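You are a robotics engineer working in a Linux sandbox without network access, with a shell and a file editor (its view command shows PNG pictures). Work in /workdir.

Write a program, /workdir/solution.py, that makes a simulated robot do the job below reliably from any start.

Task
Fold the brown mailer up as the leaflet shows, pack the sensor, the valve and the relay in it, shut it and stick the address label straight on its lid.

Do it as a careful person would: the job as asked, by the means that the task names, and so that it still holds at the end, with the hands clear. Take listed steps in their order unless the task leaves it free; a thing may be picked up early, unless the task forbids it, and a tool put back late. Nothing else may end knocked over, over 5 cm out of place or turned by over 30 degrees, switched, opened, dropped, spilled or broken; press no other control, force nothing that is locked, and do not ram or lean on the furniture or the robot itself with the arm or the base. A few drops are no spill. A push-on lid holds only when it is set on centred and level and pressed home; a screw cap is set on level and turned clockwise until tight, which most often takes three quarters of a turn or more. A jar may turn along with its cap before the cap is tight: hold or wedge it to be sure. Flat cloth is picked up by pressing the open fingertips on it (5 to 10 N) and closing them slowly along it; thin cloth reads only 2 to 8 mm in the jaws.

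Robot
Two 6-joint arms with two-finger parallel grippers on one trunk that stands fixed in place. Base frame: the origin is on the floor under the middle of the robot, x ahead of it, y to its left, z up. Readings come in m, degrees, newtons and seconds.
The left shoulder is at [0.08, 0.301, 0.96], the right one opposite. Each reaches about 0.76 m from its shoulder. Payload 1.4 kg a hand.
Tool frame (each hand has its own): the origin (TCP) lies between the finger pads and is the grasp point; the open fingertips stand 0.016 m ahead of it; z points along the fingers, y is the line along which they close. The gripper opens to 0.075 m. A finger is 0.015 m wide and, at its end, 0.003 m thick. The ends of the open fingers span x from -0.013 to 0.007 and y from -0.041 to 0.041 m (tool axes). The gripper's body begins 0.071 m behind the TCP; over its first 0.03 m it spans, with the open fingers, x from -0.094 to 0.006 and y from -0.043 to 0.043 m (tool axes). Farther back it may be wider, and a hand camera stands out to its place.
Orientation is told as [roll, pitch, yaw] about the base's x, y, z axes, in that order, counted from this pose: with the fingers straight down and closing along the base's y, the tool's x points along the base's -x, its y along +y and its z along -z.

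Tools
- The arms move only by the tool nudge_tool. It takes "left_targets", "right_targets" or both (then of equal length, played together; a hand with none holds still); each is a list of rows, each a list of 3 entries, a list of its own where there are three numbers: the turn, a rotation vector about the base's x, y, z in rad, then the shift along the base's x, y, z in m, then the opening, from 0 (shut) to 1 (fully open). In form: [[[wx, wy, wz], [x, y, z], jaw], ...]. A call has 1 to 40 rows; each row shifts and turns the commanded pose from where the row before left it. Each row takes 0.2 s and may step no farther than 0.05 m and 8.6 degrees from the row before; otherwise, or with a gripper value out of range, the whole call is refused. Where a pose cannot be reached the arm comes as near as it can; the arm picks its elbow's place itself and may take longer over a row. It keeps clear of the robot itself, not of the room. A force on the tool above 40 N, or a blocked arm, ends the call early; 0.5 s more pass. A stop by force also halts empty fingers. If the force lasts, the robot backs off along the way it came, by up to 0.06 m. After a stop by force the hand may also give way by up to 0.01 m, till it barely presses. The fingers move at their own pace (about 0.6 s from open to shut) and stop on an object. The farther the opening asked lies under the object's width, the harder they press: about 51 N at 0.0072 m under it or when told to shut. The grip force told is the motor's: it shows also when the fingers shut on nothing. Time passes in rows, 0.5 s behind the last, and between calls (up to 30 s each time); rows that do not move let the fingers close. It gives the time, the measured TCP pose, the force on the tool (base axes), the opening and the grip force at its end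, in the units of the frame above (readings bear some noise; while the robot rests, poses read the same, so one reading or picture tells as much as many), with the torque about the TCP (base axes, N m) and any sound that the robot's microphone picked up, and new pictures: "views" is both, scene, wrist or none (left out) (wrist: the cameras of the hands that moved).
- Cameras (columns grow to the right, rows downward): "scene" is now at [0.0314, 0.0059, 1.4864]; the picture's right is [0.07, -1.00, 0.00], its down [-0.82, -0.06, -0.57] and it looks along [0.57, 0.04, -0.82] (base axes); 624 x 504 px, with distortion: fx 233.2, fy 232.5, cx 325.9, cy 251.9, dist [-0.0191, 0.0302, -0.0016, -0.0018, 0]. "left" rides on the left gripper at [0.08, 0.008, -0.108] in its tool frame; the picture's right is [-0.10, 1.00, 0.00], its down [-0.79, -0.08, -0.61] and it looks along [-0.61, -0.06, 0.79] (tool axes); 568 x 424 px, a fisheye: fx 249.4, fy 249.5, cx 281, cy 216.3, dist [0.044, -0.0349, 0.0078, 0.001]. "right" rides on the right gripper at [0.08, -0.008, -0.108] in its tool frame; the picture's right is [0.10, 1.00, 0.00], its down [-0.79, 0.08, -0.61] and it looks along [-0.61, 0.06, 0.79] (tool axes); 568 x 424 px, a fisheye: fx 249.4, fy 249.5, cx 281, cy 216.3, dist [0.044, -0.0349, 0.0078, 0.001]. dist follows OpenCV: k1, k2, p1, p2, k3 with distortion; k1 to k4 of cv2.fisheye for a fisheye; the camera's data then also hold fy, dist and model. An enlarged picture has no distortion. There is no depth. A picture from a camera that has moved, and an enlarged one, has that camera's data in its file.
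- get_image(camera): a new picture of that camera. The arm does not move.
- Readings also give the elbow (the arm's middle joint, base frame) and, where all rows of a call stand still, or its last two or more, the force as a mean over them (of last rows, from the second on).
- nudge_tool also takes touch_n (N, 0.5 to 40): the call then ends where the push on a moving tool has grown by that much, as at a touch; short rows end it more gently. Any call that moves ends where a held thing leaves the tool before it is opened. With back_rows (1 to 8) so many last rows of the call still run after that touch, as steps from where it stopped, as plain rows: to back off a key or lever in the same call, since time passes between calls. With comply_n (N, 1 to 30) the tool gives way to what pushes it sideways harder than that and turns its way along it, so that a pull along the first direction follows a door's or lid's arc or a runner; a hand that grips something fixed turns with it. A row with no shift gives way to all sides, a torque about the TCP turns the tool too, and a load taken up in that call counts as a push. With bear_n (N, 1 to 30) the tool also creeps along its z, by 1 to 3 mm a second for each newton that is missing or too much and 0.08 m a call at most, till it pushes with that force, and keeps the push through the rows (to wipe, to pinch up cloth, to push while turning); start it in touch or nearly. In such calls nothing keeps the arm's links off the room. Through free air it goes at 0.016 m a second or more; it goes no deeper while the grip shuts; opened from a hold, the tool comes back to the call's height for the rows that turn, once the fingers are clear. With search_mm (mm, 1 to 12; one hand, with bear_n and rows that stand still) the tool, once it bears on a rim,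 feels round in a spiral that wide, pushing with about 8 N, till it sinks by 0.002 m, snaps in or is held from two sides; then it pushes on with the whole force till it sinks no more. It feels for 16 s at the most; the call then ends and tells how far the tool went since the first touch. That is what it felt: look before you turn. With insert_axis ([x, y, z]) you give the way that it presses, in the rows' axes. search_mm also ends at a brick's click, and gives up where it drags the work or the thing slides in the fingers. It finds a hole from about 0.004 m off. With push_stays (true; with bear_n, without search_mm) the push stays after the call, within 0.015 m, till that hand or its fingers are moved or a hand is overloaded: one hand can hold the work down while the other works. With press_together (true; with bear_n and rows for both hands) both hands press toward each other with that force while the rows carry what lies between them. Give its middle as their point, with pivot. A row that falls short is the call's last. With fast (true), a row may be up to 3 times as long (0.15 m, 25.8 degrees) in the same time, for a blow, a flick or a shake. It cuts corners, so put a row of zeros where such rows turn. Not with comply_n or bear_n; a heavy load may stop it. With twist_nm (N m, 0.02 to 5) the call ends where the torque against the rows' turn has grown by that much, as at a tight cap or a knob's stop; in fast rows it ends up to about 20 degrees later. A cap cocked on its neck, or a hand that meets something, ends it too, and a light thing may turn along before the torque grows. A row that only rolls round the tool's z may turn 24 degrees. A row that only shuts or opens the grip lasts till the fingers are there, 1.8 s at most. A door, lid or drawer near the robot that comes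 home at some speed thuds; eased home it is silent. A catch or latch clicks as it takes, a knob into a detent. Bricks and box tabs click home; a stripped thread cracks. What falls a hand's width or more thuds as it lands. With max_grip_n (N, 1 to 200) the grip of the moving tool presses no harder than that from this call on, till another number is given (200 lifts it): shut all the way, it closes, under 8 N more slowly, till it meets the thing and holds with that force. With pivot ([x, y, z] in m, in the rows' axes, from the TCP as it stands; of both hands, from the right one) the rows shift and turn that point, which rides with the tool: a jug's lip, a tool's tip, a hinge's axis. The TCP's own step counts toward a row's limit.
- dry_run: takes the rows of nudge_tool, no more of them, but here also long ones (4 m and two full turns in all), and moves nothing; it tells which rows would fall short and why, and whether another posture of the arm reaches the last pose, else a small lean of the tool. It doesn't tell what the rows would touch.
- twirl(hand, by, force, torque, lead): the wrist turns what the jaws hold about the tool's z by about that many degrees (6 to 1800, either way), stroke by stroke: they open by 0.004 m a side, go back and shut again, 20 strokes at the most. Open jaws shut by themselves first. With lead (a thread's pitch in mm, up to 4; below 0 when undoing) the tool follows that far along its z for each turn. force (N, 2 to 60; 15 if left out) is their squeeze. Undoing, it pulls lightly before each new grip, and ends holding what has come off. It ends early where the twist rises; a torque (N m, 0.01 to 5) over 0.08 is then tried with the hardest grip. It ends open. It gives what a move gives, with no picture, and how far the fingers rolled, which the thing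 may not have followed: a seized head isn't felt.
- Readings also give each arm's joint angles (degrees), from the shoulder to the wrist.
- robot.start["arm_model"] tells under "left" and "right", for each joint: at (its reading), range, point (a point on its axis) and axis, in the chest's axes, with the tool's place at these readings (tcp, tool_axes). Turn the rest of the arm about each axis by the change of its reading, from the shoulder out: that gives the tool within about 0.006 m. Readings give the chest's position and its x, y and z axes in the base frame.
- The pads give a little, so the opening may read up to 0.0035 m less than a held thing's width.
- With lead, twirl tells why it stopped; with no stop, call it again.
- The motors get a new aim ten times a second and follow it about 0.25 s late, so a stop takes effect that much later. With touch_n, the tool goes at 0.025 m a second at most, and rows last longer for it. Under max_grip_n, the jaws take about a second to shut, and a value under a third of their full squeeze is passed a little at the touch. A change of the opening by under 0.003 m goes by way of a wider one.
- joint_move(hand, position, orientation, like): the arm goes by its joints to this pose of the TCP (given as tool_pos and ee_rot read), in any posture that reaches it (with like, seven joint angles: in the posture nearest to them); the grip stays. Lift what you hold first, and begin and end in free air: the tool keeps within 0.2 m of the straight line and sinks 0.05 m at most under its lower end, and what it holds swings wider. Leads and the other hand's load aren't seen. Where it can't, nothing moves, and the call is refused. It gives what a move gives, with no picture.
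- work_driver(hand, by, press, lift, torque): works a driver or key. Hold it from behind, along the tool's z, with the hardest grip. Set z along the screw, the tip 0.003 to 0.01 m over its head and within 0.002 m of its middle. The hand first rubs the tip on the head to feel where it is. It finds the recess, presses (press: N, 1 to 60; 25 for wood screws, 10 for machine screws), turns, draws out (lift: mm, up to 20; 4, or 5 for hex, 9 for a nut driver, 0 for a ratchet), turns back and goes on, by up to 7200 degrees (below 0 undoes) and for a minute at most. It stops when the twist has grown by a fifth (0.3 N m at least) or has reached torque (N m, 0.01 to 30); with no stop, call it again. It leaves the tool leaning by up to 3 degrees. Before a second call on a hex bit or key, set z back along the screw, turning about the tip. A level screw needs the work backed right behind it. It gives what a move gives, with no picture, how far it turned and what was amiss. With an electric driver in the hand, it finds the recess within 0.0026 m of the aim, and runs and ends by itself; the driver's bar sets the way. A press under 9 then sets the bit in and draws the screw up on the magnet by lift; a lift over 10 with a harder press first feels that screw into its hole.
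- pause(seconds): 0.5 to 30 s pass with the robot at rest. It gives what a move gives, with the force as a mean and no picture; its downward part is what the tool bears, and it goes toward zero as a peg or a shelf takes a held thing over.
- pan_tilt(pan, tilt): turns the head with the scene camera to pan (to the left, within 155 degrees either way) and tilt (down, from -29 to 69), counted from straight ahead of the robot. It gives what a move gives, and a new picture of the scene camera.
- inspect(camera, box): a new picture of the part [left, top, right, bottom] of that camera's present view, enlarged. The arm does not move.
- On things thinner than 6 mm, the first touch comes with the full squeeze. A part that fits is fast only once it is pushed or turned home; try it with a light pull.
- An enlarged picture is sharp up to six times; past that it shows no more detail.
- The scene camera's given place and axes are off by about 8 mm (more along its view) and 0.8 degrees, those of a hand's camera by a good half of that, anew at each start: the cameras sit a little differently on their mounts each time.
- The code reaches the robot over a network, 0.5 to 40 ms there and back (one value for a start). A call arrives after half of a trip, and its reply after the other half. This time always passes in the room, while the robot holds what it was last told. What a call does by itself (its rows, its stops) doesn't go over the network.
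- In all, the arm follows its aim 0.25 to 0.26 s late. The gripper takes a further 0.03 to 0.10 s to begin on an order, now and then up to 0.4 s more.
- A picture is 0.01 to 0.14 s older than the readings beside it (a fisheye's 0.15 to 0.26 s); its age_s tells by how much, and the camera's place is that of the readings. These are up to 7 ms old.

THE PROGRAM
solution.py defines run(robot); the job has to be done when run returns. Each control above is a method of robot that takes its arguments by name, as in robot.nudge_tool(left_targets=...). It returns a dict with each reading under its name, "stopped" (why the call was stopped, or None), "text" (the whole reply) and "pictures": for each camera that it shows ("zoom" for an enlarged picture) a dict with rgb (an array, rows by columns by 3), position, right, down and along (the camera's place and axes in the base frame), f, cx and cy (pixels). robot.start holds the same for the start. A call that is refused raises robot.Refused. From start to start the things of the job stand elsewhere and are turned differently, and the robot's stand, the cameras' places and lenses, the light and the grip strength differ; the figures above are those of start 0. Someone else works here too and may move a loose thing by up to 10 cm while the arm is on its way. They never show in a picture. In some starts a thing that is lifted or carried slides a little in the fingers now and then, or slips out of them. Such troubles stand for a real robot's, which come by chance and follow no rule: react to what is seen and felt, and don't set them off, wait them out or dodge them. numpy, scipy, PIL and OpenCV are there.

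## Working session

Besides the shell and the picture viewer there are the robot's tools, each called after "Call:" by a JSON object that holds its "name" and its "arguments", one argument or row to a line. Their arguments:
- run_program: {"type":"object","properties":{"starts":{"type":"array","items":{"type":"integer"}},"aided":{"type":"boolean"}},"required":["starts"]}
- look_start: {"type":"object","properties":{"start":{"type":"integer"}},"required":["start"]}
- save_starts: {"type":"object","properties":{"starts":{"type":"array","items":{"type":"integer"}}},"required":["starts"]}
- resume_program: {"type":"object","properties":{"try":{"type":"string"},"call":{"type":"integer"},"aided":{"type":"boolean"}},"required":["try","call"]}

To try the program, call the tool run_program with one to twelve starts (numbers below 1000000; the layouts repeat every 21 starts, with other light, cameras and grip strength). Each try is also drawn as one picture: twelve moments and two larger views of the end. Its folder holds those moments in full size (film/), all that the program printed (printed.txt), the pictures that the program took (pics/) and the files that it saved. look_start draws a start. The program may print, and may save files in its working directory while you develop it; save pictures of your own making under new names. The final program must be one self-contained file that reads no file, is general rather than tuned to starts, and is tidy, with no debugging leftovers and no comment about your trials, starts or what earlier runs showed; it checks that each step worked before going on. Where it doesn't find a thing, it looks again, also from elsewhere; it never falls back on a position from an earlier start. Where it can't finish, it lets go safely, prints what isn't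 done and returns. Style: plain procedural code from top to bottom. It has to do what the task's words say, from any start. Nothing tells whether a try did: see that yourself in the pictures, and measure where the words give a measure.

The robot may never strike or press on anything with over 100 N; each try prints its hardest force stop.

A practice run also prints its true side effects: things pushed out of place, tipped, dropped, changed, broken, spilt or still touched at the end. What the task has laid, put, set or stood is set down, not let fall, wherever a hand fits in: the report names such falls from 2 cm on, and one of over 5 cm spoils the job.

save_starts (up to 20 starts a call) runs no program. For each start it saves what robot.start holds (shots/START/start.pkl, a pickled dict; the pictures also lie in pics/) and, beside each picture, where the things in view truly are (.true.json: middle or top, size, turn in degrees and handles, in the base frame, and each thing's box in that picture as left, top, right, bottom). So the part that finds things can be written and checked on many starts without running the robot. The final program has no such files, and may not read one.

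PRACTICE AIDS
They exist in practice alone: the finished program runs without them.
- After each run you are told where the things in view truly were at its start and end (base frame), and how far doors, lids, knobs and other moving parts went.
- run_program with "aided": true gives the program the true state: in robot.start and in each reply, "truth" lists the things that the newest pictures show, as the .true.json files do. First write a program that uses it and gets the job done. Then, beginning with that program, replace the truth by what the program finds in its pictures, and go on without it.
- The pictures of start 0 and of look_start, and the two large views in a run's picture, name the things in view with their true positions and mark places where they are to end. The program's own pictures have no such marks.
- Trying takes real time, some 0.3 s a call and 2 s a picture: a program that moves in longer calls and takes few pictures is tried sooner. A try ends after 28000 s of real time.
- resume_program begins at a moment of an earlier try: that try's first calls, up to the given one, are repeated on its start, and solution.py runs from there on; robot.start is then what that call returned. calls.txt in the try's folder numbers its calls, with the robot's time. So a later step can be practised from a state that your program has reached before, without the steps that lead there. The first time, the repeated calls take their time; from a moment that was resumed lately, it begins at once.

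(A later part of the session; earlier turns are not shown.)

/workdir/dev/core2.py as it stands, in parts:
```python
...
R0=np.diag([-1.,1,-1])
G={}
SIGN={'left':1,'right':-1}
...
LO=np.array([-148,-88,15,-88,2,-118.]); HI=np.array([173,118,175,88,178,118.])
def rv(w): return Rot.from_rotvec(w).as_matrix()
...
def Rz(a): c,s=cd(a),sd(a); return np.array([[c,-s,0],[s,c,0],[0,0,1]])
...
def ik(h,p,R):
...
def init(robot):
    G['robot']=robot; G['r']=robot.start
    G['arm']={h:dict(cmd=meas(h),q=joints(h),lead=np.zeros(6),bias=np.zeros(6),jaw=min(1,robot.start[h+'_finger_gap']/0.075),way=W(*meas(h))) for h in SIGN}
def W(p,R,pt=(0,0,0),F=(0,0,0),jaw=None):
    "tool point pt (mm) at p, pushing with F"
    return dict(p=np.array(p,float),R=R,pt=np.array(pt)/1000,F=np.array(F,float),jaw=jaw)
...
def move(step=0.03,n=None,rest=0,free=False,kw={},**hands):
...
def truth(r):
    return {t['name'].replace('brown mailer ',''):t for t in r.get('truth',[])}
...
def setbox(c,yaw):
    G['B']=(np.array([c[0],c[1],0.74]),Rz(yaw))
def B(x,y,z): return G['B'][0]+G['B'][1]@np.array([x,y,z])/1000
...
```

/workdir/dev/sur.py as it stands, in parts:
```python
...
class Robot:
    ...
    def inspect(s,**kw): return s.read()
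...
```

```bash
cd /workdir && cat dev/sur.py; cat dev/go.py
```

```text
"""Offline stand-in for the robot and the blank (own rough model)."""
import numpy as np, mujoco, cv2, copy
from scipy.spatial.transform import Rotation as Rot
from scipy.spatial import ConvexHull
K={}; exec(open('/workdir/dev/core2.py').read(),K)
ik,fk,chain,R0=K['ik'],K['fk'],K['chain'],K['R0']
KP=np.array([80,80,80,10,10,10.]); KD=np.array([5,5,5,1.0,0.8,0.5]); FR=np.radians(K['BAND'])*KP
def rect(x0,x1,y0,y1): return [(x0,y0),(x1,y0),(x1,y1),(x0,y1)]
def panels():
    P=[('floor',None,None,None,0,[rect(-93,93,-59,59)])]
    P+=[('front wall','floor',(0,-59),(-1,0),180,[rect(-90,90,-123.5,-60.5)]),('back wall','floor',(0,59),(1,0),180,[rect(-90,90,60.5,123.5)]),
        ('lid','back wall',(0,124),(1,0),165,[rect(-82.7,82.7,125,239)]),
        ('tuck flap','lid',(0,239),(1,0),155,[[(-77.5,240),(77.5,240),(77.5,281),(72,294),(60,299),(-60,299),(-72,294),(-77.5,281)]])]
    for s,n in ((-1,'left'),(1,'right')):
        m=lambda L:[(s*x,y) for x,y in L]; ax=(0,-s)
        ear=[(91,62.5),(141,62.5),(144,66),(144,107),(120,119.5),(91,121)]
        P+=[(n+' front ear','front wall',(s*90,0),ax,58,[m([(x,-y) for x,y in ear])]),(n+' back ear','back wall',(s*90,0),ax,58,[m(ear)]),
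            (n+' outer wall','floor',(s*93,0),ax,121,[m([(94.5,-59),(99,-60.5),(158.5,-60.5),(158.5,60.5),(99,60.5),(94.5,59)])]),
            (n+' wall top',n+' outer wall',(s*158.5,0),ax,113,[m(rect(158.5,165,-56.5,56.5))]),
            (n+' inner wall',n+' wall top',(s*165,0),ax,113,[m([(165,-56.5),(227.7,-53.7),(227.7,53.7),(165,56.5)])]),
            (n+' lid wing','lid',(s*82.7,0),ax,107,[m([(83.5,126),(95,128),(108,136),(123,153),(138,176),(138,214.5),(83.5,233)])])]
    return P
PAN=panels()
def fmt(a): return ' '.join('%.6g'%x for x in np.ravel(a))
def quat(R): return fmt(np.roll(Rot.from_matrix(R).as_quat(),1))
def cyl(a,b,r,n=10):
    a,b=np.array(a,float),np.array(b,float); d=(b-a)/np.linalg.norm(b-a); u=np.cross(d,[.3,.5,.8]); u/=np.linalg.norm(u); v=np.cross(d,u)
    t=np.arange(n)*2*np.pi/n; c=r*(np.outer(np.cos(t),u)+np.outer(np.sin(t),v)); return np.vstack([a+c,b+c])
def box(x0,x1,y0,y1,z0,z1): return np.array([(x,y,z) for x in(x0,x1) for y in(y0,y1) for z in(z0,z1)],float)
def sec(z,x0,x1,y0,y1): return [(x,y,z) for x in(x0,x1) for y in(y0,y1)]
FSEC=[sec(16,-6,6,0,2.5),sec(-8,-27,6.5,0.5,7),sec(-24,-43,7,2,15),sec(-46,-72,7,3.5,29),sec(-62,-96,7,4,29)]
class Refused(Exception): pass
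class Robot:
    Refused=Refused
    def __init__(s,pose=(0.37,0,-90),k=0.0019,mu_t=0.4,mu_f=1.0,mu_c=0.35,offs=None,angles={},q0=None,dens=0.5,parts=()):
        s.mesh=[]; s.col=[]
        def geom(V,col,extra='',name=None):
            s.mesh.append(np.array(V,float)/1000); s.col.append(col); i=len(s.mesh)-1
            return f'<geom type="mesh" mesh="m{i}" name="{name or "g"}#{i}" {extra}/>'
        def arm(h):
            g=K['SIGN'][h]; ct='contype="%d" conaffinity="%d" priority="2" friction="%g 0.005 0.0001" condim="4"'%((2,5,mu_f) if g>0 else (4,3,mu_f))
            J=lambda i,ax:f'<joint name="{h}{i}" axis="{fmt(ax)}" damping="{KD[i]}" frictionloss="{FR[i]}" armature="{0.03 if i<3 else 0.004}" solreffriction="0.004 1" solimpfriction="0.99 0.999 0.001"/>'
            Bd=lambda p,m:f'<body pos="{fmt(np.array(p)/1000)}" gravcomp="1">'+f'<inertial pos="0 0 0" mass="{m}" diaginertia="0.002 0.002 0.002"/>'
            dk,wh=(70,70,80),(225,225,235)
            x=Bd((60,300*g,960),0.3)+J(0,(0,0,-g))+Bd((20,0,0),0.8)+J(1,(0,1,0))+geom(cyl((0,0,0),(0,0,264),38),wh,ct,h+' upper')
            x+=Bd((0,0,264),1.0)+J(2,(0,1,0))+geom(cyl((40,0,55),(245,0,60),32),wh,ct,h+' forearm')
            x+=Bd((245,0,60),0.5)+J(3,(0,1,0))+geom(cyl((0,-35,0),(0,35,0),32),dk,ct,h+' j4')+geom(cyl((JM[0],0,-74),(JM[1],0,-74),32),dk,ct,h+' j5')+geom(cyl((10,0,0),(JM[0]+15,0,-60),26),dk,ct,h+' j45')
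            x+=Bd((0,0,-74),0.35)+J(4,(g,0,0))+Bd((0,0,0),0.4)+J(5,(0,0,g))
            x+=f'<body name="{h}tcp" pos="{fmt(R0@[0.044,0,0.1663])}" quat="{quat(R0)}" gravcomp="1"><inertial pos="-0.04 0 -0.1" mass="0.4" diaginertia="0.001 0.001 0.001"/>'
            x+=geom(cyl((-44,0,-84),(-44,0,-192),31),dk,ct,h+' wrist')+geom(box(-96,7,-45,45,-84,-62),dk,ct,h+' palm')+geom(box(-94,-72,-17,17,-110,-84),dk,ct,h+' palm2')
            x+=geom(cyl((75,0,-120),(102,0,-120),14,6),(60,60,160),ct,h+' cam')+geom(box(0,80,-5,5,-126,-118),(60,60,160),ct,h+' post')
            for f in(1,-1):
                x+=f'<body gravcomp="1"><inertial pos="0 0 -0.03" mass="0.06" diaginertia="1e-4 1e-4 1e-4"/><joint name="{h}f{f}" type="slide" axis="0 {f} 0" damping="60" armature="0.5" range="0 0.0375"/>'
                for a,b in zip(FSEC,FSEC[1:]): x+=geom(np.array(a+b)*[1,f,1],(50,50,55) if f>0 else (100,60,60),ct,h+(' tip' if a is FSEC[0] else ' finger'))
                x+='</body>'
            return x+'</body>'*7
        def pan(name):
            n,par,o,ax,w,polys=next(p for p in PAN if p[0]==name)
            x=f'<body name="{n}" pos="{pose[0]} {pose[1]} 0.7415" euler="0 0 {np.radians(pose[2])}"><freejoint/>' if par is None else f'<body name="{n}"><joint name="{n}" pos="{o[0]/1000} {o[1]/1000} 0" axis="{ax[0]} {ax[1]} 0" stiffness="{k*w}" damping="{k*w*0.03}" armature="2e-5" range="-1.0 3.0"/>'
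            for pl in polys: x+=geom([(a,b,z) for a,b in pl for z in(-1.5,1.5)],(190,150,100),f'density="{dens/0.003}" contype="1" conaffinity="15" friction="{mu_c}"',n)
            return x+''.join(pan(p[0]) for p in PAN if p[1]==name)+'</body>'
        JM=(30,92)
        body=arm('left')+arm('right')+pan('floor')
        for nm,size,p,yaw,col in parts:
            body+=f'<body name="{nm}" pos="{p[0]} {p[1]} {0.74+size[2]/2000}" euler="0 0 {np.radians(yaw)}"><freejoint/>'+geom(box(-size[0]/2,size[0]/2,-size[1]/2,size[1]/2,-size[2]/2,size[2]/2),col,'mass="0.04" contype="1" conaffinity="15" friction="0.5"',nm)+'</body>'
        xml=f'''<mujoco><compiler angle="radian"/><option timestep="0.002" integrator="implicitfast" cone="elliptic" impratio="10"><flag multiccd="enable"/></option>
<default><geom solref="0.005 1" solimp="0.95 0.99 0.001"/></default><asset>{''.join(f'<mesh name="m{i}" vertex="{fmt(V)}"/>' for i,V in enumerate(s.mesh))}</asset>
<worldbody><geom name="table#" type="plane" size="1 1 1" pos="0 0 0.74" contype="8" conaffinity="7" priority="1" friction="{mu_t}"/>{body}</worldbody>
<contact>{''.join(f'<exclude body1="{n} outer wall" body2="{n} inner wall"/>' for n in('left','right'))}</contact>
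<equality>{''.join(f'<joint joint1="{h}f1" joint2="{h}f-1" solref="0.004 1"/>' for h in('left','right'))}</equality>
<actuator>{''.join(''.join(f'<position joint="{h}{i}" kp="{KP[i]}"/>' for i in range(6))+''.join(f'<position joint="{h}f{f}" kp="14000" forcerange="-51 51"/>' for f in(1,-1)) for h in('left','right'))}</actuator></mujoco>'''
        s.m=m=mujoco.MjModel.from_xml_string(xml); s.d=d=mujoco.MjData(m)
        s.off=np.array([0,0,90,90,90,0.]); s.offs=offs or {h:np.zeros(6) for h in('left','right')}
        s.qa={h:m.joint(h+'0').qposadr[0] for h in('left','right')}; s.cmd={}; s.jaw={}; s.jt={}; s.qt={}
        for h in s.qa:
            s.cmd[h]=(np.array([0.30,0.33*K['SIGN'][h],0.955]),R0.copy()); s.qt[h]=ik(h,*s.cmd[h]); s.jaw[h]=s.jt[h]=1.
            d.qpos[s.qa[h]:s.qa[h]+8]=np.r_[np.radians(s.qt[h]-s.off+s.offs[h]),0.0375,0.0375]
        s.hn=[p[0] for p in PAN[1:]]; s.ha=np.array([m.joint(n).qposadr[0] for n in s.hn]); s.latched=set()
        for n,a in angles.items(): d.qpos[m.joint(n).qposadr[0]]=m.qpos_spring[m.joint(n).qposadr[0]]=np.radians(a)
        s.frames=[]; s.fdt=None; s.hits={}; s.calls=0; s.hull=[ConvexHull(m.mesh_vert[m.mesh_vertadr[i]:m.mesh_vertadr[i]+m.mesh_vertnum[i]]) for i in range(m.nmesh)]
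        s.tick(10); s.start=s.read()
    def save(s): return copy.deepcopy((s.d.qpos.copy(),s.d.qvel.copy(),s.m.qpos_spring.copy(),s.m.jnt_stiffness.copy(),s.cmd,s.jaw,s.jt,s.qt,s.latched,s.d.time))
    def load(s,st):
        s.d.qpos[:],s.d.qvel[:],s.m.qpos_spring[:],s.m.jnt_stiffness[:],s.cmd,s.jaw,s.jt,s.qt,s.latched,s.d.time=copy.deepcopy(st); s.tick(1); s.start=s.read()
    def tick(s,n,goal=None):
        m,d=s.m,s.d; goal=goal or {h:ik(h,*s.cmd[h]) for h in s.qa}
        for _ in range(n):
            for j,h in enumerate(s.qa):
                s.qt[h]=s.qt[h]+(goal[h]-s.qt[h])*0.15; s.jt[h]+=np.clip(s.jaw[h]-s.jt[h],-0.033,0.033)
                d.ctrl[8*j:8*j+8]=np.r_[np.radians(s.qt[h]-s.off+s.offs[h]),[s.jt[h]*0.0375-(0.0036 if s.jt[h]<0.005 else 0)]*2]
            mujoco.mj_step(m,d,10)
            a=np.degrees(d.qpos[s.ha]); r=np.degrees(m.qpos_spring[s.ha]); r2=np.clip(r,0.56*a-7,0.56*a+s.rev)
            m.qpos_spring[s.ha]=np.radians(r2)
            for n_ in('left','right'):
                i=[s.hn.index(n_+x) for x in(' outer wall',' wall top',' inner wall')]
                if n_ not in s.latched and a[i[1]]+a[i[2]]>176 and abs(a[i[0]]-90)<6: s.latched.add(n_); s.sound=True
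                if n_ in s.latched:
                    m.qpos_spring[s.ha[i]]=np.pi/2
                    for x in i: m.jnt_stiffness[m.joint(s.hn[x]).id]=3.
            f=np.zeros(6)
            if int(d.time*50+.5)%3==0:
              for i in range(d.ncon):
                g=sorted(m.geom(x).name.split('#')[0] for x in d.contact.geom[i])
                if any(x.split()[-1] in('upper','forearm','j4','j5','j45','wrist','palm','palm2','cam','post','finger') for x in g):
                    mujoco.mj_contactForce(m,d,i,f); key=' / '.join(g)
                    if f[0]>0.3: s.hits[key]=max(s.hits.get(key,0),round(f[0],1))
            if s.fdt and d.time>=s.fnext: s.snap(); s.fnext=d.time+s.fdt
    rev=40; sound=False
    def film(s,dt): s.fdt=dt; s.fnext=s.d.time; s.frames=[]
    def snap(s,tag=''): s.frames.append((s.d.geom_xpos.copy(),s.d.geom_xmat.copy(),'%.1f %s'%(s.d.time,tag)))
    def q(s,h): return np.degrees(s.d.qpos[s.qa[h]:s.qa[h]+6])+s.off-s.offs[h]
    def force(s,h):
        P,ax,p,R=chain(h,s.q(h)); J=np.cross(ax,p-P); v=s.m.joint(h+'0').dofadr[0]; return np.r_[-np.linalg.lstsq(J,KP*np.radians(s.qt[h]-s.q(h))-KD*s.d.qvel[v:v+6],rcond=None)[0],0,0,0]
    def read(s,stopped=None):
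        r=dict(time=round(s.d.time,1),stopped=stopped,text='sound: click' if s.sound else '',pictures={}); s.sound=False
        for h in s.qa:
            p,R=fk(h,s.q(h)); r[h+'_tool_pos']=p; r[h+'_ee_rot']=Rot.from_matrix(R@R0).as_euler('xyz',degrees=True); w=s.force(h)
            r[h+'_contact_force']=w[:3]; r[h+'_wrist_torque']=w[3:]; r[h+'_finger_gap']=2*s.d.qpos[s.qa[h]+6]
        b=s.d.body('floor'); M=b.xmat.reshape(3,3)
        r['truth']=[dict(name='brown mailer',centre=list(b.xpos.round(4).astype(float)),yaw=round(float(np.degrees(np.arctan2(M[1,0],M[0,0]))),1),tilt=round(float(np.degrees(np.arccos(min(1,M[2,2]))))))]+[dict(name='brown mailer '+n,now=round(float(np.degrees(a)),1)) for n,a in zip(s.hn,s.d.qpos[s.ha])]
        return r
    def nudge_tool(s,left_targets=None,right_targets=None,**kw):
        T={h:t for h,t in(('left',left_targets),('right',right_targets)) if t}; s.calls+=1
        for i in range(len(next(iter(T.values())))):
            for _ in range(5):
                for h in T:
                    w,t,s.jaw[h]=T[h][i]; s.cmd[h]=(s.cmd[h][0]+np.array(t)/5,K['rv'](np.array(w)/5)@s.cmd[h][1])
                s.tick(2)
            if max(np.linalg.norm(s.force(h)[:3]) for h in T)>40:
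                for h in T: s.cmd[h]=fk(h,s.q(h))
                s.tick(25); return s.read('force')
        s.tick(28); return s.read()
    def pause(s,seconds): s.tick(int(min(seconds,2)*50)); return s.read()
    def inspect(s,**kw): return s.read()
    get_image=inspect
    def draw(s,fr,az,el,c,sc,W=400,H=330):
        xp,xm,tag=fr; v=np.array([K['cd'](el)*K['cd'](az),K['cd'](el)*K['sd'](az),-K['sd'](el)]); r=np.cross(v,[0,0,1.]); r/=np.linalg.norm(r); dn=np.cross(v,r)
        im=np.full((H,W,3),205,'u1'); zb=np.full((H,W),1e9,'f4'); Lg=-v*0.6+[0.2,0.3,0.7]
        for g in range(1,s.m.ngeom):
            i=s.m.geom_dataid[g]; hl=s.hull[i]; M=xm[g].reshape(3,3); P=(hl.points@M.T+xp[g]-c)@np.array([r,dn,v]).T*sc+[W/2,H/2,0]; N=hl.equations[:,:3]@M.T
            for t,n in zip(hl.simplices,N):
                if n@v>-1e-3: continue
                Q=P[t]; x0,y0=np.maximum(Q[:,:2].min(0).astype(int)-1,0); x1,y1=np.minimum(Q[:,:2].max(0).astype(int)+2,[W,H])
                if x1<=x0 or y1<=y0: continue
                mk=np.zeros((y1-y0,x1-x0),'u1'); cv2.fillConvexPoly(mk,((Q[:,:2]-[x0,y0])*16).astype('i4'),1,8,4)
                z=np.clip(Q[0,2]-((np.arange(x0,x1)[None]-Q[0,0])*(n@r)+(np.arange(y0,y1)[:,None]-Q[0,1])*(n@dn))/(n@v),Q[:,2].min(),Q[:,2].max())
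                ok=(mk>0)&(z<zb[y0:y1,x0:x1]); zb[y0:y1,x0:x1][ok]=z[ok]; im[y0:y1,x0:x1][ok]=np.clip(np.array(s.col[i])*(0.65+0.45*(n@Lg)),0,255)
        e=np.zeros((H,W),bool); e[1:]|=abs(np.diff(zb,axis=0))>6; e[:,1:]|=abs(np.diff(zb,axis=1))>6; im[e]=(im[e]*0.35).astype('u1')
        cv2.putText(im,tag,(3,13),0,0.45,(200,0,0)); return im
    def sheet(s,views=((0,35),),c=(0.37,0,0.83),sc=850,cols=4,n=12,out='/workdir/scratch/m.png',**kw):
        F=s.frames if len(s.frames)<=n else [s.frames[int(i)] for i in np.linspace(0,len(s.frames)-1,n)]
        I=[s.draw(f,*v,np.array(c),sc,**kw) for f in F for v in views]; I+=[I[0]*0]*(-len(I)%cols)
        cv2.imwrite(out,np.vstack([np.hstack(I[i:i+cols]) for i in range(0,len(I),cols)])[...,::-1])
"python3 dev/go.py prog.py [film dt] [python lines run afterwards]"
import sys,time,traceback; sys.path.insert(0,'/workdir/dev')
from sur import *
exec(open('/workdir/dev/core2.py').read()); G['sur']=True; SUR={}
exec(open(sys.argv[1]).read())
rb=Robot(**SUR); rb.start['pictures']['scene']=None; rb.film(float(sys.argv[2]) if len(sys.argv)>2 else 2)
try: run(rb)
except Exception: print(traceback.format_exc()[-400:])
print('T',round(rb.d.time),{k:float(v) for k,v in rb.hits.items()})
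exec(sys.argv[3] if len(sys.argv)>3 else 'rb.sheet()')
```

View /workdir/start0/pics/000_scene.png

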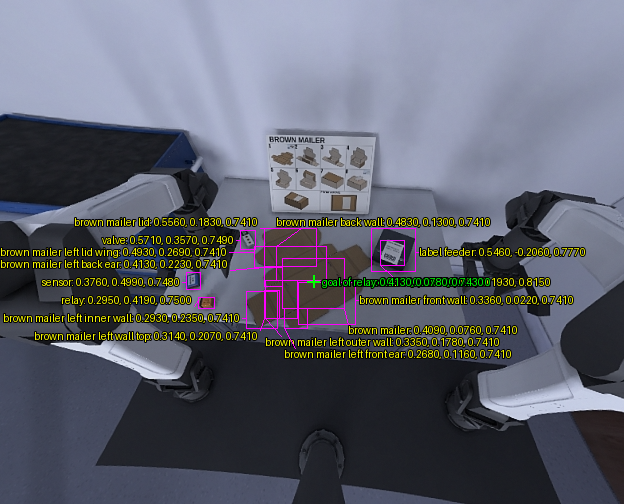

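```bash
cd /workdir && cat dev/e9.py; echo ------; cat dev/e5.py; echo -----; cat dev/e8.py; ls scratch runs/023_start1 runs/023_start1/*/ | head -120; cat dev/guard.py | head -40
```

```text
def run(robot):
    init(robot); rng=np.random.default_rng(0); log=[]
    def okq(h,p,R):
        q=ik(h,p,R); return (q>LO+3).all() and (q<HI-3).all()
    while len(log)<260:
        Rs={h:rv(rng.normal(size=3)*[0.4,0.4,0]+[-SIGN[h]*0.2,-0.2,0])@Rz(rng.uniform(-150,150))@R0 for h in SIGN}
        c=np.array([rng.uniform(0.28,0.42),rng.uniform(-0.08,0.08),0.82]); d=rng.normal(size=3)*[0.6,0,0.15]+[0,1,0]; d/=np.linalg.norm(d)
        off=rng.normal(size=3)*[0.03,0,0.02]
        P={h:[c+SIGN[h]*(off/2+d*(0.19-0.005*i)) for i in range(39)] for h in SIGN}
        if not all(okq(h,P[h][i],Rs[h]) for h in SIGN for i in (0,20,38)): continue
        jaw={h:float(rng.integers(2)) for h in SIGN}; rows={}
        for h in SIGN:
            p0,Ra=meas(h); rows[h+'_targets']=[[list(Rot.from_matrix(Rs[h]@Ra.T).as_rotvec()),list(P[h][0]-p0),jaw[h]]]+[[[0,0,0],list(P[h][1]-P[h][0]),jaw[h]]]*38
        r=robot.dry_run(**rows); log.append((P,Rs,jaw,r['text']))
        if len(log)<4: print(r.keys(),r['text'][:700])
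    pickle.dump(log,open('guard.pkl','wb'))
------
def run(robot):
    init(robot); G['cam']=robot.start['pictures']['scene']
    setbox([0.411,0.009],-79)
    Rr=tool([-sd(35),0,-cd(35)],[0,-1,0]); tr=[3,0,16]
    lean=3; Y=-88
    R=tool([sd(lean),0,-cd(lean)],[-1,0,0]); tip=[3,37.5,16]
    def z(): r=robot.inspect(camera='left',box=[200,80,440,260]); angles(r); return r
    move(right=[W(B(70,Y,120),Rr,tr,jaw=0),W(B(70,Y,30),Rr,tr)],left=[W(B(-155,Y,80),R,tip,jaw=1),W(B(-155,Y,30),R,tip)],rest=1)
    move(right=[W(B(70,Y,15),Rr,tr)],left=[W(B(-155,Y,15),R,tip)],step=0.005,free=True)
    move(right=[W(B(70,Y,3),Rr,tr),W(B(70,Y,3),Rr,tr,V(-2,0,-12))],left=[W(B(-155,Y,0),R,tip),W(B(-155,Y,0),R,tip,V(0,0,-1))],step=0.005)
    z0=inB(G['arm']['left']['way']['p']+err('left'))[2]
    def rad(a,f): return W(B(-90-52*cd(a),Y,z0+52*sd(a)),R,tip,V(f*cd(a),0,-f*sd(a)+0.5))
    for f in (7,4):
        move(left=[W(B(-155,Y,z0),R,tip,V(2,0,-2)),W(B(-142,Y,z0),R,tip,V(3,0,-2)),W(B(-142,Y,z0),R,tip,V(f,0,-2))],step=0.003); rep('left','in')
        for a in (10,20,30,45):
            move(left=[rad(a,f)],step=0.004); rep('left',a,''); r=z()
        move(left=[W(B(-135,Y,60),R,tip),W(B(-160,Y,30),R,tip),W(B(-155,Y,0),R,tip)],step=0.01); rep('left','free',''); r=z()
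        if truth(r)['left front ear']['now']>10: break
    else: return
    def arc(a,r=42): return W(B(-90-r*cd(a),Y,2+r*sd(a)),R,tip)
    for top in (70,90,120,150,190):
        move(left=[W(B(-138,Y,4),R,tip)]+[arc(a) for a in range(20,top+1,10)],step=0.008); rep('left',top,''); z()
        move(left=[arc(a) for a in range(top,9,-10)],step=0.01); rep('left','free',''); z()
    robot.pause(seconds=20); z()
    robot.pause(seconds=30); z()
-----
SUR=dict(pose=(0.411,0.009,-79))
def run(robot):
    init(robot); G['cam']=robot.start['pictures']['scene']
    setbox([0.411,0.009],-79)
    X=-35
    Rr=tool([-sd(42),-0.1,-cd(42)],[0,-1,0]); tr=[0,0,16]; H=[X+15,42]
    def z(): return zoom(B(0,-60,20),0.12)
    R2=tool([0.5,sd(38),-cd(38)],[0,1,0.6])
    for lean,jaw,f in ((15,0,8),(8,0,8),(10,1,8)):
        R=tool([0.1 if jaw==0 else 0.25,sd(lean),-cd(lean)],[0,1,0]); tip=[0,2,16] if jaw==0 else [0,-37.5,16]
        move(right=[W(B(H[0]+30,H[1],120),Rr,tr,jaw=0),W(B(*H,30),Rr,tr)],left=[W(B(X-40,-130,80),R,tip,jaw=jaw),W(B(X,-130,30),R,tip)],rest=1)
        move(right=[W(B(*H,3),Rr,tr),W(B(*H,3),Rr,tr,V(0,0,-10))],left=[W(B(X,-130,0),R,tip),W(B(X,-130,0),R,tip,V(0,0,-5))],step=0.006)
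        y0,z0=inB(G['arm']['left']['way']['p']+err('left'))[1:]; rep('left'); rep('right')
        move(right=[W(B(*H,3),Rr,tr,V(0,-4,-10)),W(B(H[0],H[1]-18,3),Rr,tr,V(0,-4,-10))],step=0.003); rep('left','drag'); rep('right','drag',''); r=z()
        dy=y0+124; setbox(B(0,dy,0),-79)
        def rad(a,f): return W(B(X,-59-65*cd(a),z0+65*sd(a)),R,tip,V(0,f*cd(a)+2*sd(a),-f*sd(a)+2*cd(a)))
        move(left=[W(B(X,-124,z0),R,tip,V(0,f,-4))],right=[W(B(*H,3),Rr,tr,V(0,-4,-13))],step=0.003); rep('left','in')
        for a in (8,20,35):
            move(left=[rad(a,f)],step=0.004); rep('left',a,''); r=z()
        move(left=[W(B(X,-135,45),R,tip)],step=0.01)
        move(left=[W(B(X,-145,45),R2,tr,jaw=0),W(B(X,-140,15),R2,tr)],right=[W(B(*H,3),Rr,tr,V(0,-2,-13))],step=0.015); r=z()
        setbox(truth(r)['brown mailer']['centre'],truth(r)['brown mailer']['yaw'])
        if truth(r)['front wall']['now']>7: break
        move(right=[W(B(*H,30),Rr,tr)])
    else: return
    def arc(a,r=50,F=0): return W(B(X,-59-r*cd(a)-3*sd(a),1.5+r*sd(a)-3*cd(a)),R2,tr,V(0,F*sd(a),F*cd(a)))
    move(left=[W(B(X,-135,5),R2,tr),W(B(X,-117,5),R2,tr),arc(20,56,1)]+[arc(a,52,2) for a in range(30,61,10)],step=0.006); rep('left',60,''); z()
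    move(left=[arc(a,52,3) for a in range(70,91,10)],step=0.006); rep('left',90,''); z(); rep('right')
    move(left=[arc(a) for a in range(80,24,-10)],step=0.01); rep('left','free',''); z()
    robot.pause(seconds=20); z()
    move(left=[arc(a,52,3) for a in range(30,91,10)],step=0.008); rep('left',90,''); z()
    robot.pause(seconds=20); z()
    move(left=[arc(a) for a in range(80,24,-10)],step=0.01); rep('left','free',''); z()
    move(left=[arc(a,52,4) for a in range(30,121,10)],step=0.008); rep('left',120,''); z()
    for top in (150,175):
        move(left=[arc(a,52,6) for a in range(top-25,top+1,5)],step=0.006); rep('left',top,''); z()
        move(left=[arc(a,52) for a in range(top-10,59,-10)],step=0.008); rep('left','free',''); z()
        if top<170: move(left=[arc(a,52,2) for a in range(70,141,10)],step=0.008)
    robot.pause(seconds=20); z()
    R3=tool([0.3,sd(15),-cd(15)],[0,1,0])
    def inn(a,r=52,F=0): return W(B(X,-59-r*cd(a)+5*sd(a),1.5+r*sd(a)+5*cd(a)),R3,tr,V(0,-F*sd(a),-F*cd(a)))
    move(left=[W(B(X,-95,85),R3,tr),W(B(X,-45,85),R3,tr),inn(100)],step=0.01)
    for low in (60,30,5):
        move(left=[inn(a,52,3) for a in range(80,low-1,-5)],step=0.008); rep('left',low,''); z()
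        move(left=[inn(a) for a in range(low+5,101,5)],step=0.01); rep('left','free',''); z()
runs/023_start1:
calls.txt
film
film.png
pics
printed.txt
solution.py

runs/023_start1/film/:
00_0s.png
01_6s.png
02_12s.png
03_12s.png
04_17s.png
05_23s.png
06_29s.png
07_35s.png
08_42s.png
09_42s.png
10_48s.png
11_53s.png

runs/023_start1/pics/:
000_left.json
000_left.png
000_right.json
000_right.png
000_scene.json
000_scene.png
005_zoom.json
005_zoom.png
009_zoom.json
009_zoom.png
011_zoom.json
011_zoom.png
013_zoom.json
013_zoom.png
017_zoom.json
017_zoom.png
023_zoom.json
023_zoom.png
027_zoom.json
027_zoom.png
029_zoom.json
029_zoom.png
031_zoom.json
031_zoom.png
035_zoom.json
035_zoom.png
041_zoom.json
041_zoom.png
044_zoom.json
044_zoom.png
046_zoom.json
046_zoom.png
049_zoom.json
049_zoom.png
052_zoom.json
052_zoom.png

scratch:
all.png
leaf.png
m.png
rect.png
rect_raw.png
t.py
import sys,re,pickle,collections; sys.path.insert(0,'/workdir/dev')
from sur import *
L=pickle.load(open('runs/020_start1/guard.pkl','rb')); rb=Robot(); m,d=rb.m,rb.d
gl=[g for g in range(m.ngeom) if m.geom_contype[g]==2]; gr=[g for g in range(m.ngeom) if m.geom_contype[g]==4]
def dist(P,Rs,jaw,i):
    for h in P: d.qpos[rb.qa[h]:rb.qa[h]+8]=np.r_[np.radians(ik(h,P[h][i],Rs[h])-rb.off),[jaw[h]*0.0375]*2]
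    return sorted((round(1000*mujoco.mj_geomDistance(m,d,a,b,0.15,None)),m.geom(a).name.split('#')[0][5:],m.geom(b).name.split('#')[0][6:]) for a in gl for b in gr)
S=collections.defaultdict(list); ok=collections.defaultdict(list); why=collections.Counter()
for P,Rs,jaw,t in L:
    f=re.findall(r'row (\d+): ([^;]*);',t)
    for x in f: why[x[1]]+=1
    if f and 'other arm' in f[0][1]:
        i=min(int(x[0]) for x in f)-1
        if i>0: D=dist(P,Rs,jaw,i); S[tuple(sorted(D[0][1:]))].append(D[0][0])
    elif not f: D=dist(P,Rs,jaw,38); ok[tuple(sorted(D[0][1:]))].append(D[0][0])
print(why)
for k in S: print('stop',k,sorted(S[k]))
for k in ok: print('ok',k,sorted(ok[k])[:10])
```

View /workdir/scratch/leaf.png

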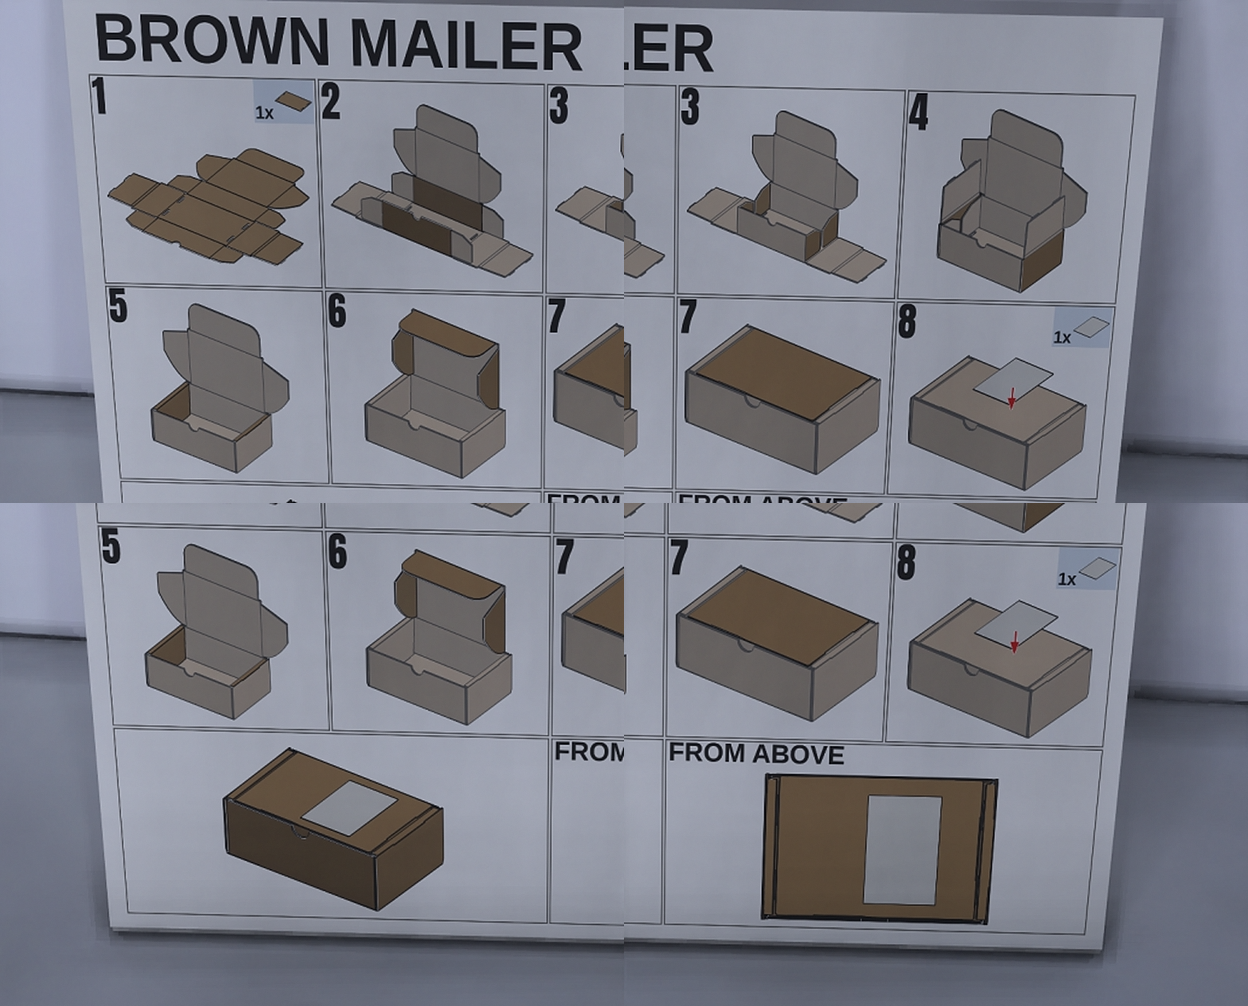

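View /workdir/runs/023_start1/film.png

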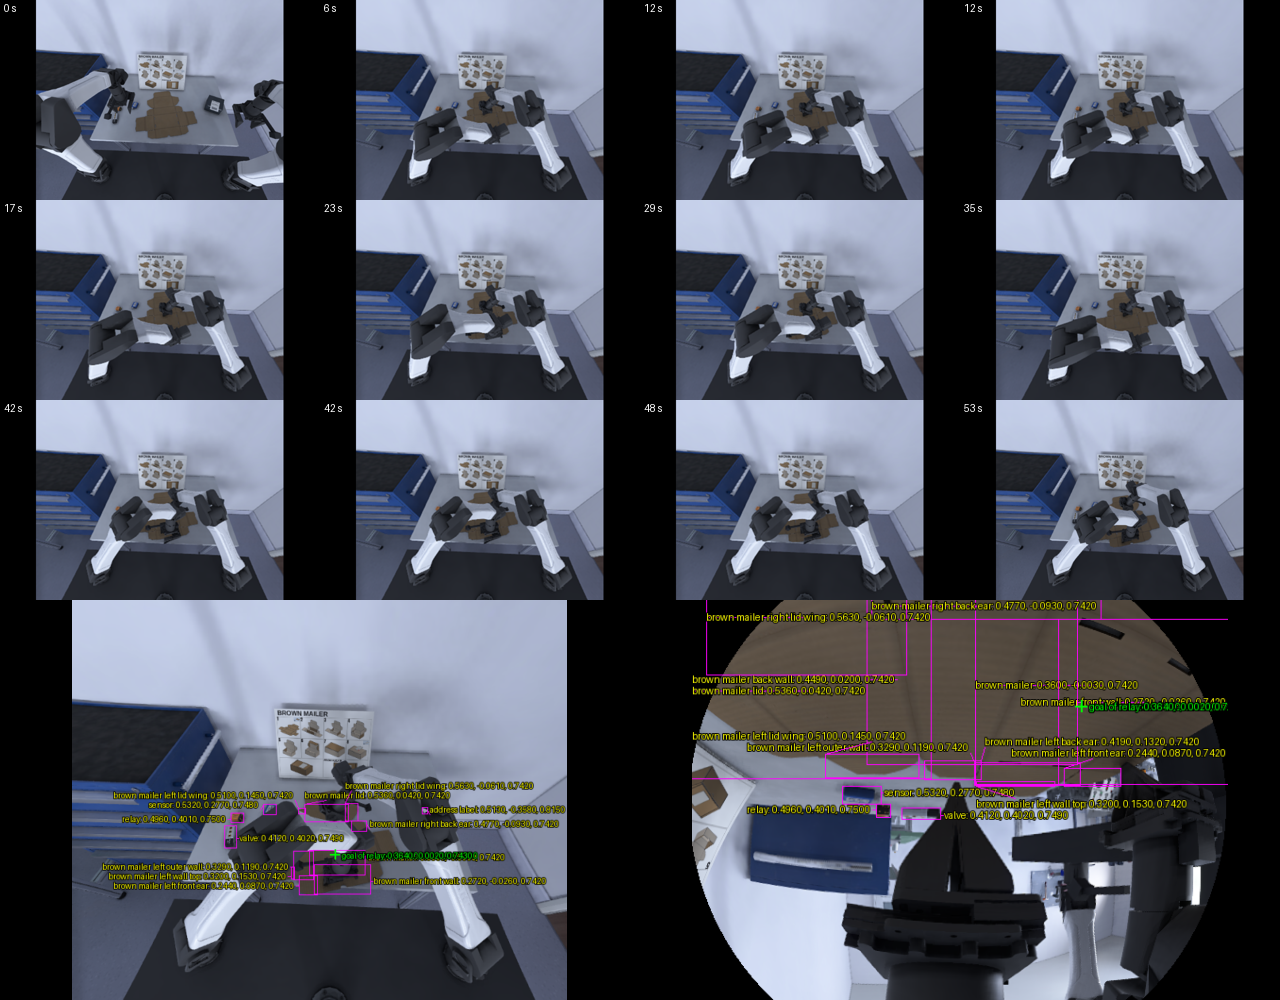

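```bash
cd /workdir && cat dev/tops.py; cat dev/mont.py; python3 - <<'E'
import cv2,numpy as np
I=[]
for s in range(20):
    import glob
    f=sorted(glob.glob(f'shots/{s}/pics/*scene.png'))[0]
    im=cv2.imread(f)[90:400,110:530]; im=cv2.resize(im,(315,232),interpolation=cv2.INTER_AREA); cv2.putText(im,str(s),(3,15),0,0.6,(0,0,255),2); I.append(im)
cv2.imwrite('scratch/m.png',np.vstack([np.hstack(I[i:i+5]) for i in range(0,20,5)]))
E
```

```text
import pickle,numpy as np,cv2,sys
def proj(c,P):
    d=P-c['position']; z=d@c['along']; x=d@c['right']/z; y=d@c['down']/z; k=c['dist']; r=x*x+y*y; g=1+k[0]*r+k[1]*r*r
    return c['cx']+c['f']*(x*g+2*k[2]*x*y+k[3]*(r+2*x*x)),c['cy']+c['fy']*(y*g+k[2]*(r+2*y*y)+2*k[3]*x*y)
I=[]
for n in range(20):
    st=pickle.load(open(f'shots/{n}/start.pkl','rb')); c=st['pictures']['scene']; s=330
    X,Y=np.meshgrid(np.arange(0.88,0.1,-1/s),np.arange(0.6,-0.6,-1/s),indexing='ij')
    u,v=proj(c,np.stack([X,Y,X*0+0.74],-1)); im=cv2.remap(c['rgb'],u.astype('f4'),v.astype('f4'),cv2.INTER_CUBIC)
    im=np.clip(im*(220/np.percentile(im,90)),0,255).astype('u1')
    for x in(0.2,0.3): cv2.line(im,(150,int((0.88-x)*s)),(250,int((0.88-x)*s)),(255,255,0),1)
    cv2.drawMarker(im,(int(0.6*s),int((0.88-0.35)*s)),(255,0,0),0,10)
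    cv2.putText(im,str(n),(3,18),0,0.6,(255,0,0),2); I.append(im)
cv2.imwrite('scratch/m.png',np.vstack([np.hstack(I[i:i+4]) for i in range(0,20,4)])[...,::-1])
import sys,glob
from PIL import Image, ImageDraw
def mont(files,out,cols=3,w=None):
    ims=[Image.open(f).convert('RGB') for f in files]
    W=w or max(i.size[0] for i in ims); ims=[i.resize((W,int(i.size[1]*W/i.size[0])),Image.LANCZOS) if i.size[0]!=W else i for i in ims]
    H=max(i.size[1] for i in ims); rows=(len(ims)+cols-1)//cols
    o=Image.new('RGB',(cols*W,rows*H))
    for k,(i,f) in enumerate(zip(ims,files)):
        ImageDraw.Draw(i).text((3,3),f.split('/')[-1],fill=(255,255,0)); o.paste(i,((k%cols)*W,(k//cols)*H))
    o.save(out)
if __name__=='__main__':
    cols=int(sys.argv[1]); w=int(sys.argv[2]); mont(sys.argv[3:],'/workdir/scratch/m.png',cols,w or None)
```

View /workdir/scratch/m.png

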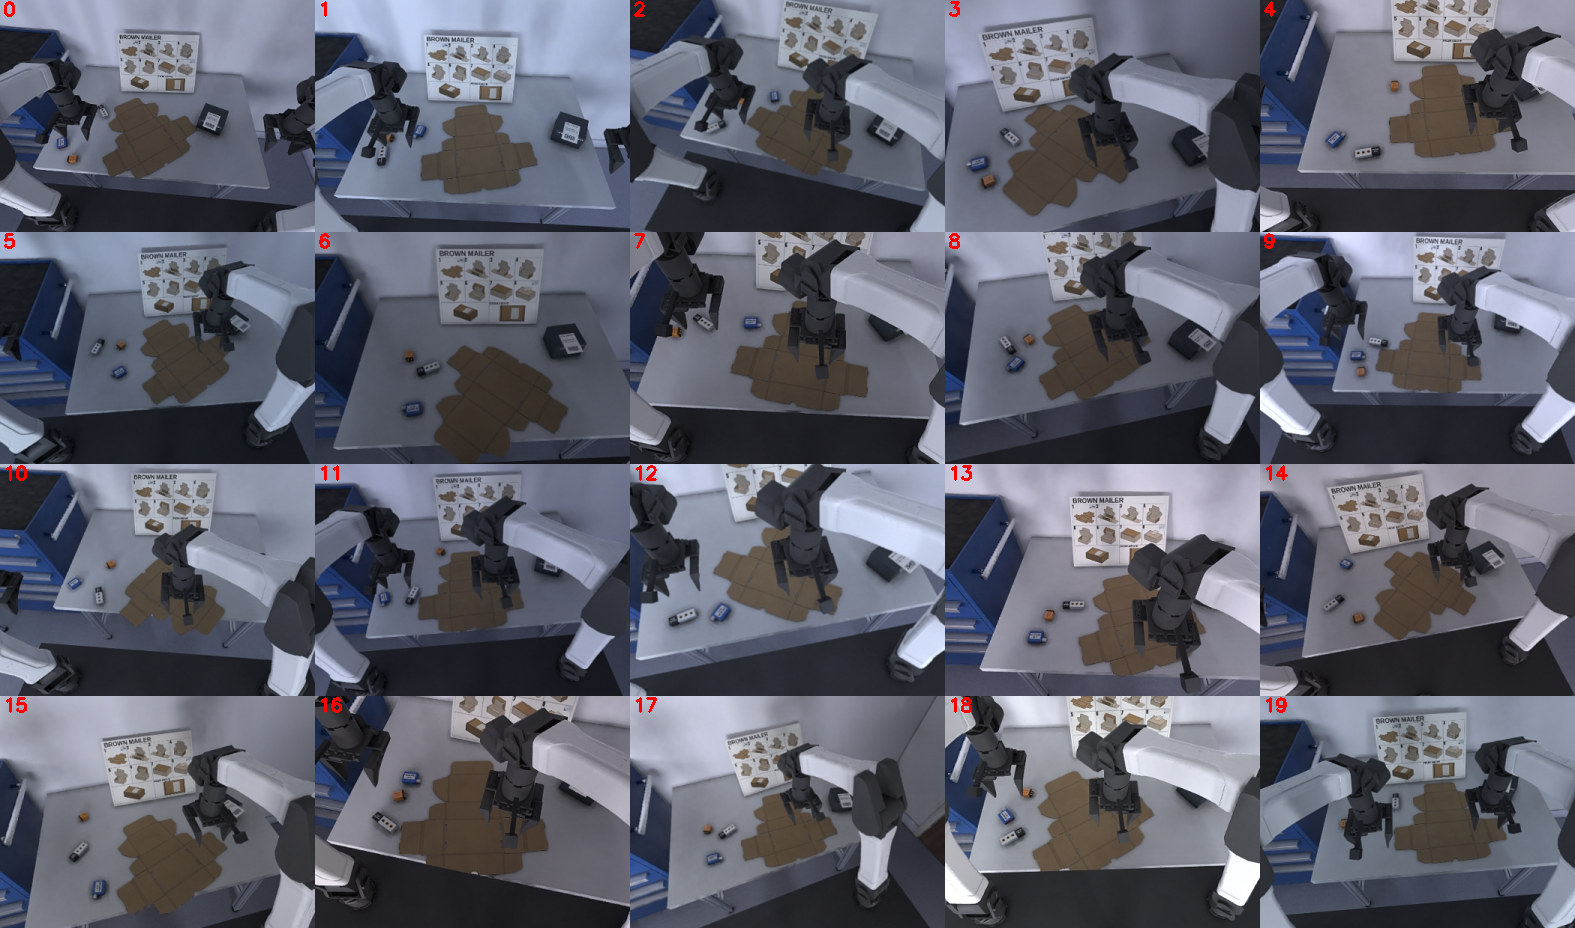

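```bash
cd /workdir && cat > dev/e10.py <<'E'
def run(robot):
    init(robot); T=truth(robot.start)['brown mailer']; c=np.array(T['centre']); setbox(c,T['yaw']); log=[]; rng=np.random.default_rng(1)
    park={h:W([0.28,0.40*SIGN[h],0.97],R0,jaw=1) for h in SIGN}
    move(**{h:[park[h]] for h in SIGN},step=0.045)
    r=robot.get_image(camera='scene'); log.append(('scene',r))
    cam=r['pictures']['scene']; q=B(0,85,0)-cam['position']; z=q@cam['along']; u=cam['cx']+cam['f']*q@cam['right']/z; v=cam['cy']+cam['f']*q@cam['down']/z; s=cam['f']*0.3/z
    log.append(('zoom',robot.inspect(camera='scene',box=[int(u-s),int(v-s*0.8),int(u+s),int(v+s*0.8)])))
    for h in SIGN:
        k=0
        while k<14:
            R=rv(rng.uniform(-1,1,3)*[0.45,0.45,0])@Rz(-SIGN[h]*rng.uniform(-70,150))@R0
            p=c+rng.uniform(-1,1,3)*[0.07,0.08,0.04]+[0.02,0,0.11]+R[:,0]*[0.05,0.05,0]; qq=ik(h,p,R)
            if (qq<LO+4).any() or (qq>HI-4).any() or (p+R@[0.1,0,-0.12])[0]<0.21: continue
            k+=1
            move(**{h:[W(p,R,jaw=float(k%2))]},step=0.04,rest=2); r=robot.get_image(camera=h); log.append((h,r,G['arm'][h]['cmd']))
        R=Rz(-SIGN[h]*20)@R0; p=B(0,-30,3); t=[0,0,16]
        move(**{h:[W(p+[0,0,0.03],R,t,jaw=0)]},step=0.03,rest=1)
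        for F in ([0,0,0],[0,0,-4],[0,0,-12],[3,0,-12],[0,3,-12],[-3,0,-12],[0,-3,-12],[0,0,-4]):
            move(**{h:[W(p+[0,0,0.012*(F[2]==0)],R,t,F)]},step=0.006,rest=2); r=robot.get_image(camera=h); log.append((h,r,G['arm'][h]['cmd']))
        move(**{h:[W(p+[0,0,0.1],R,t),park[h]]},step=0.04)
    pickle.dump(log,open('cal.pkl','wb'))
    print(log[2][1]['pictures']['left'].keys(), log[1][1]['pictures']['zoom']['rgb'].shape)
E
cat dev/core2.py dev/e10.py > solution.py
```

```text
(no output)
```

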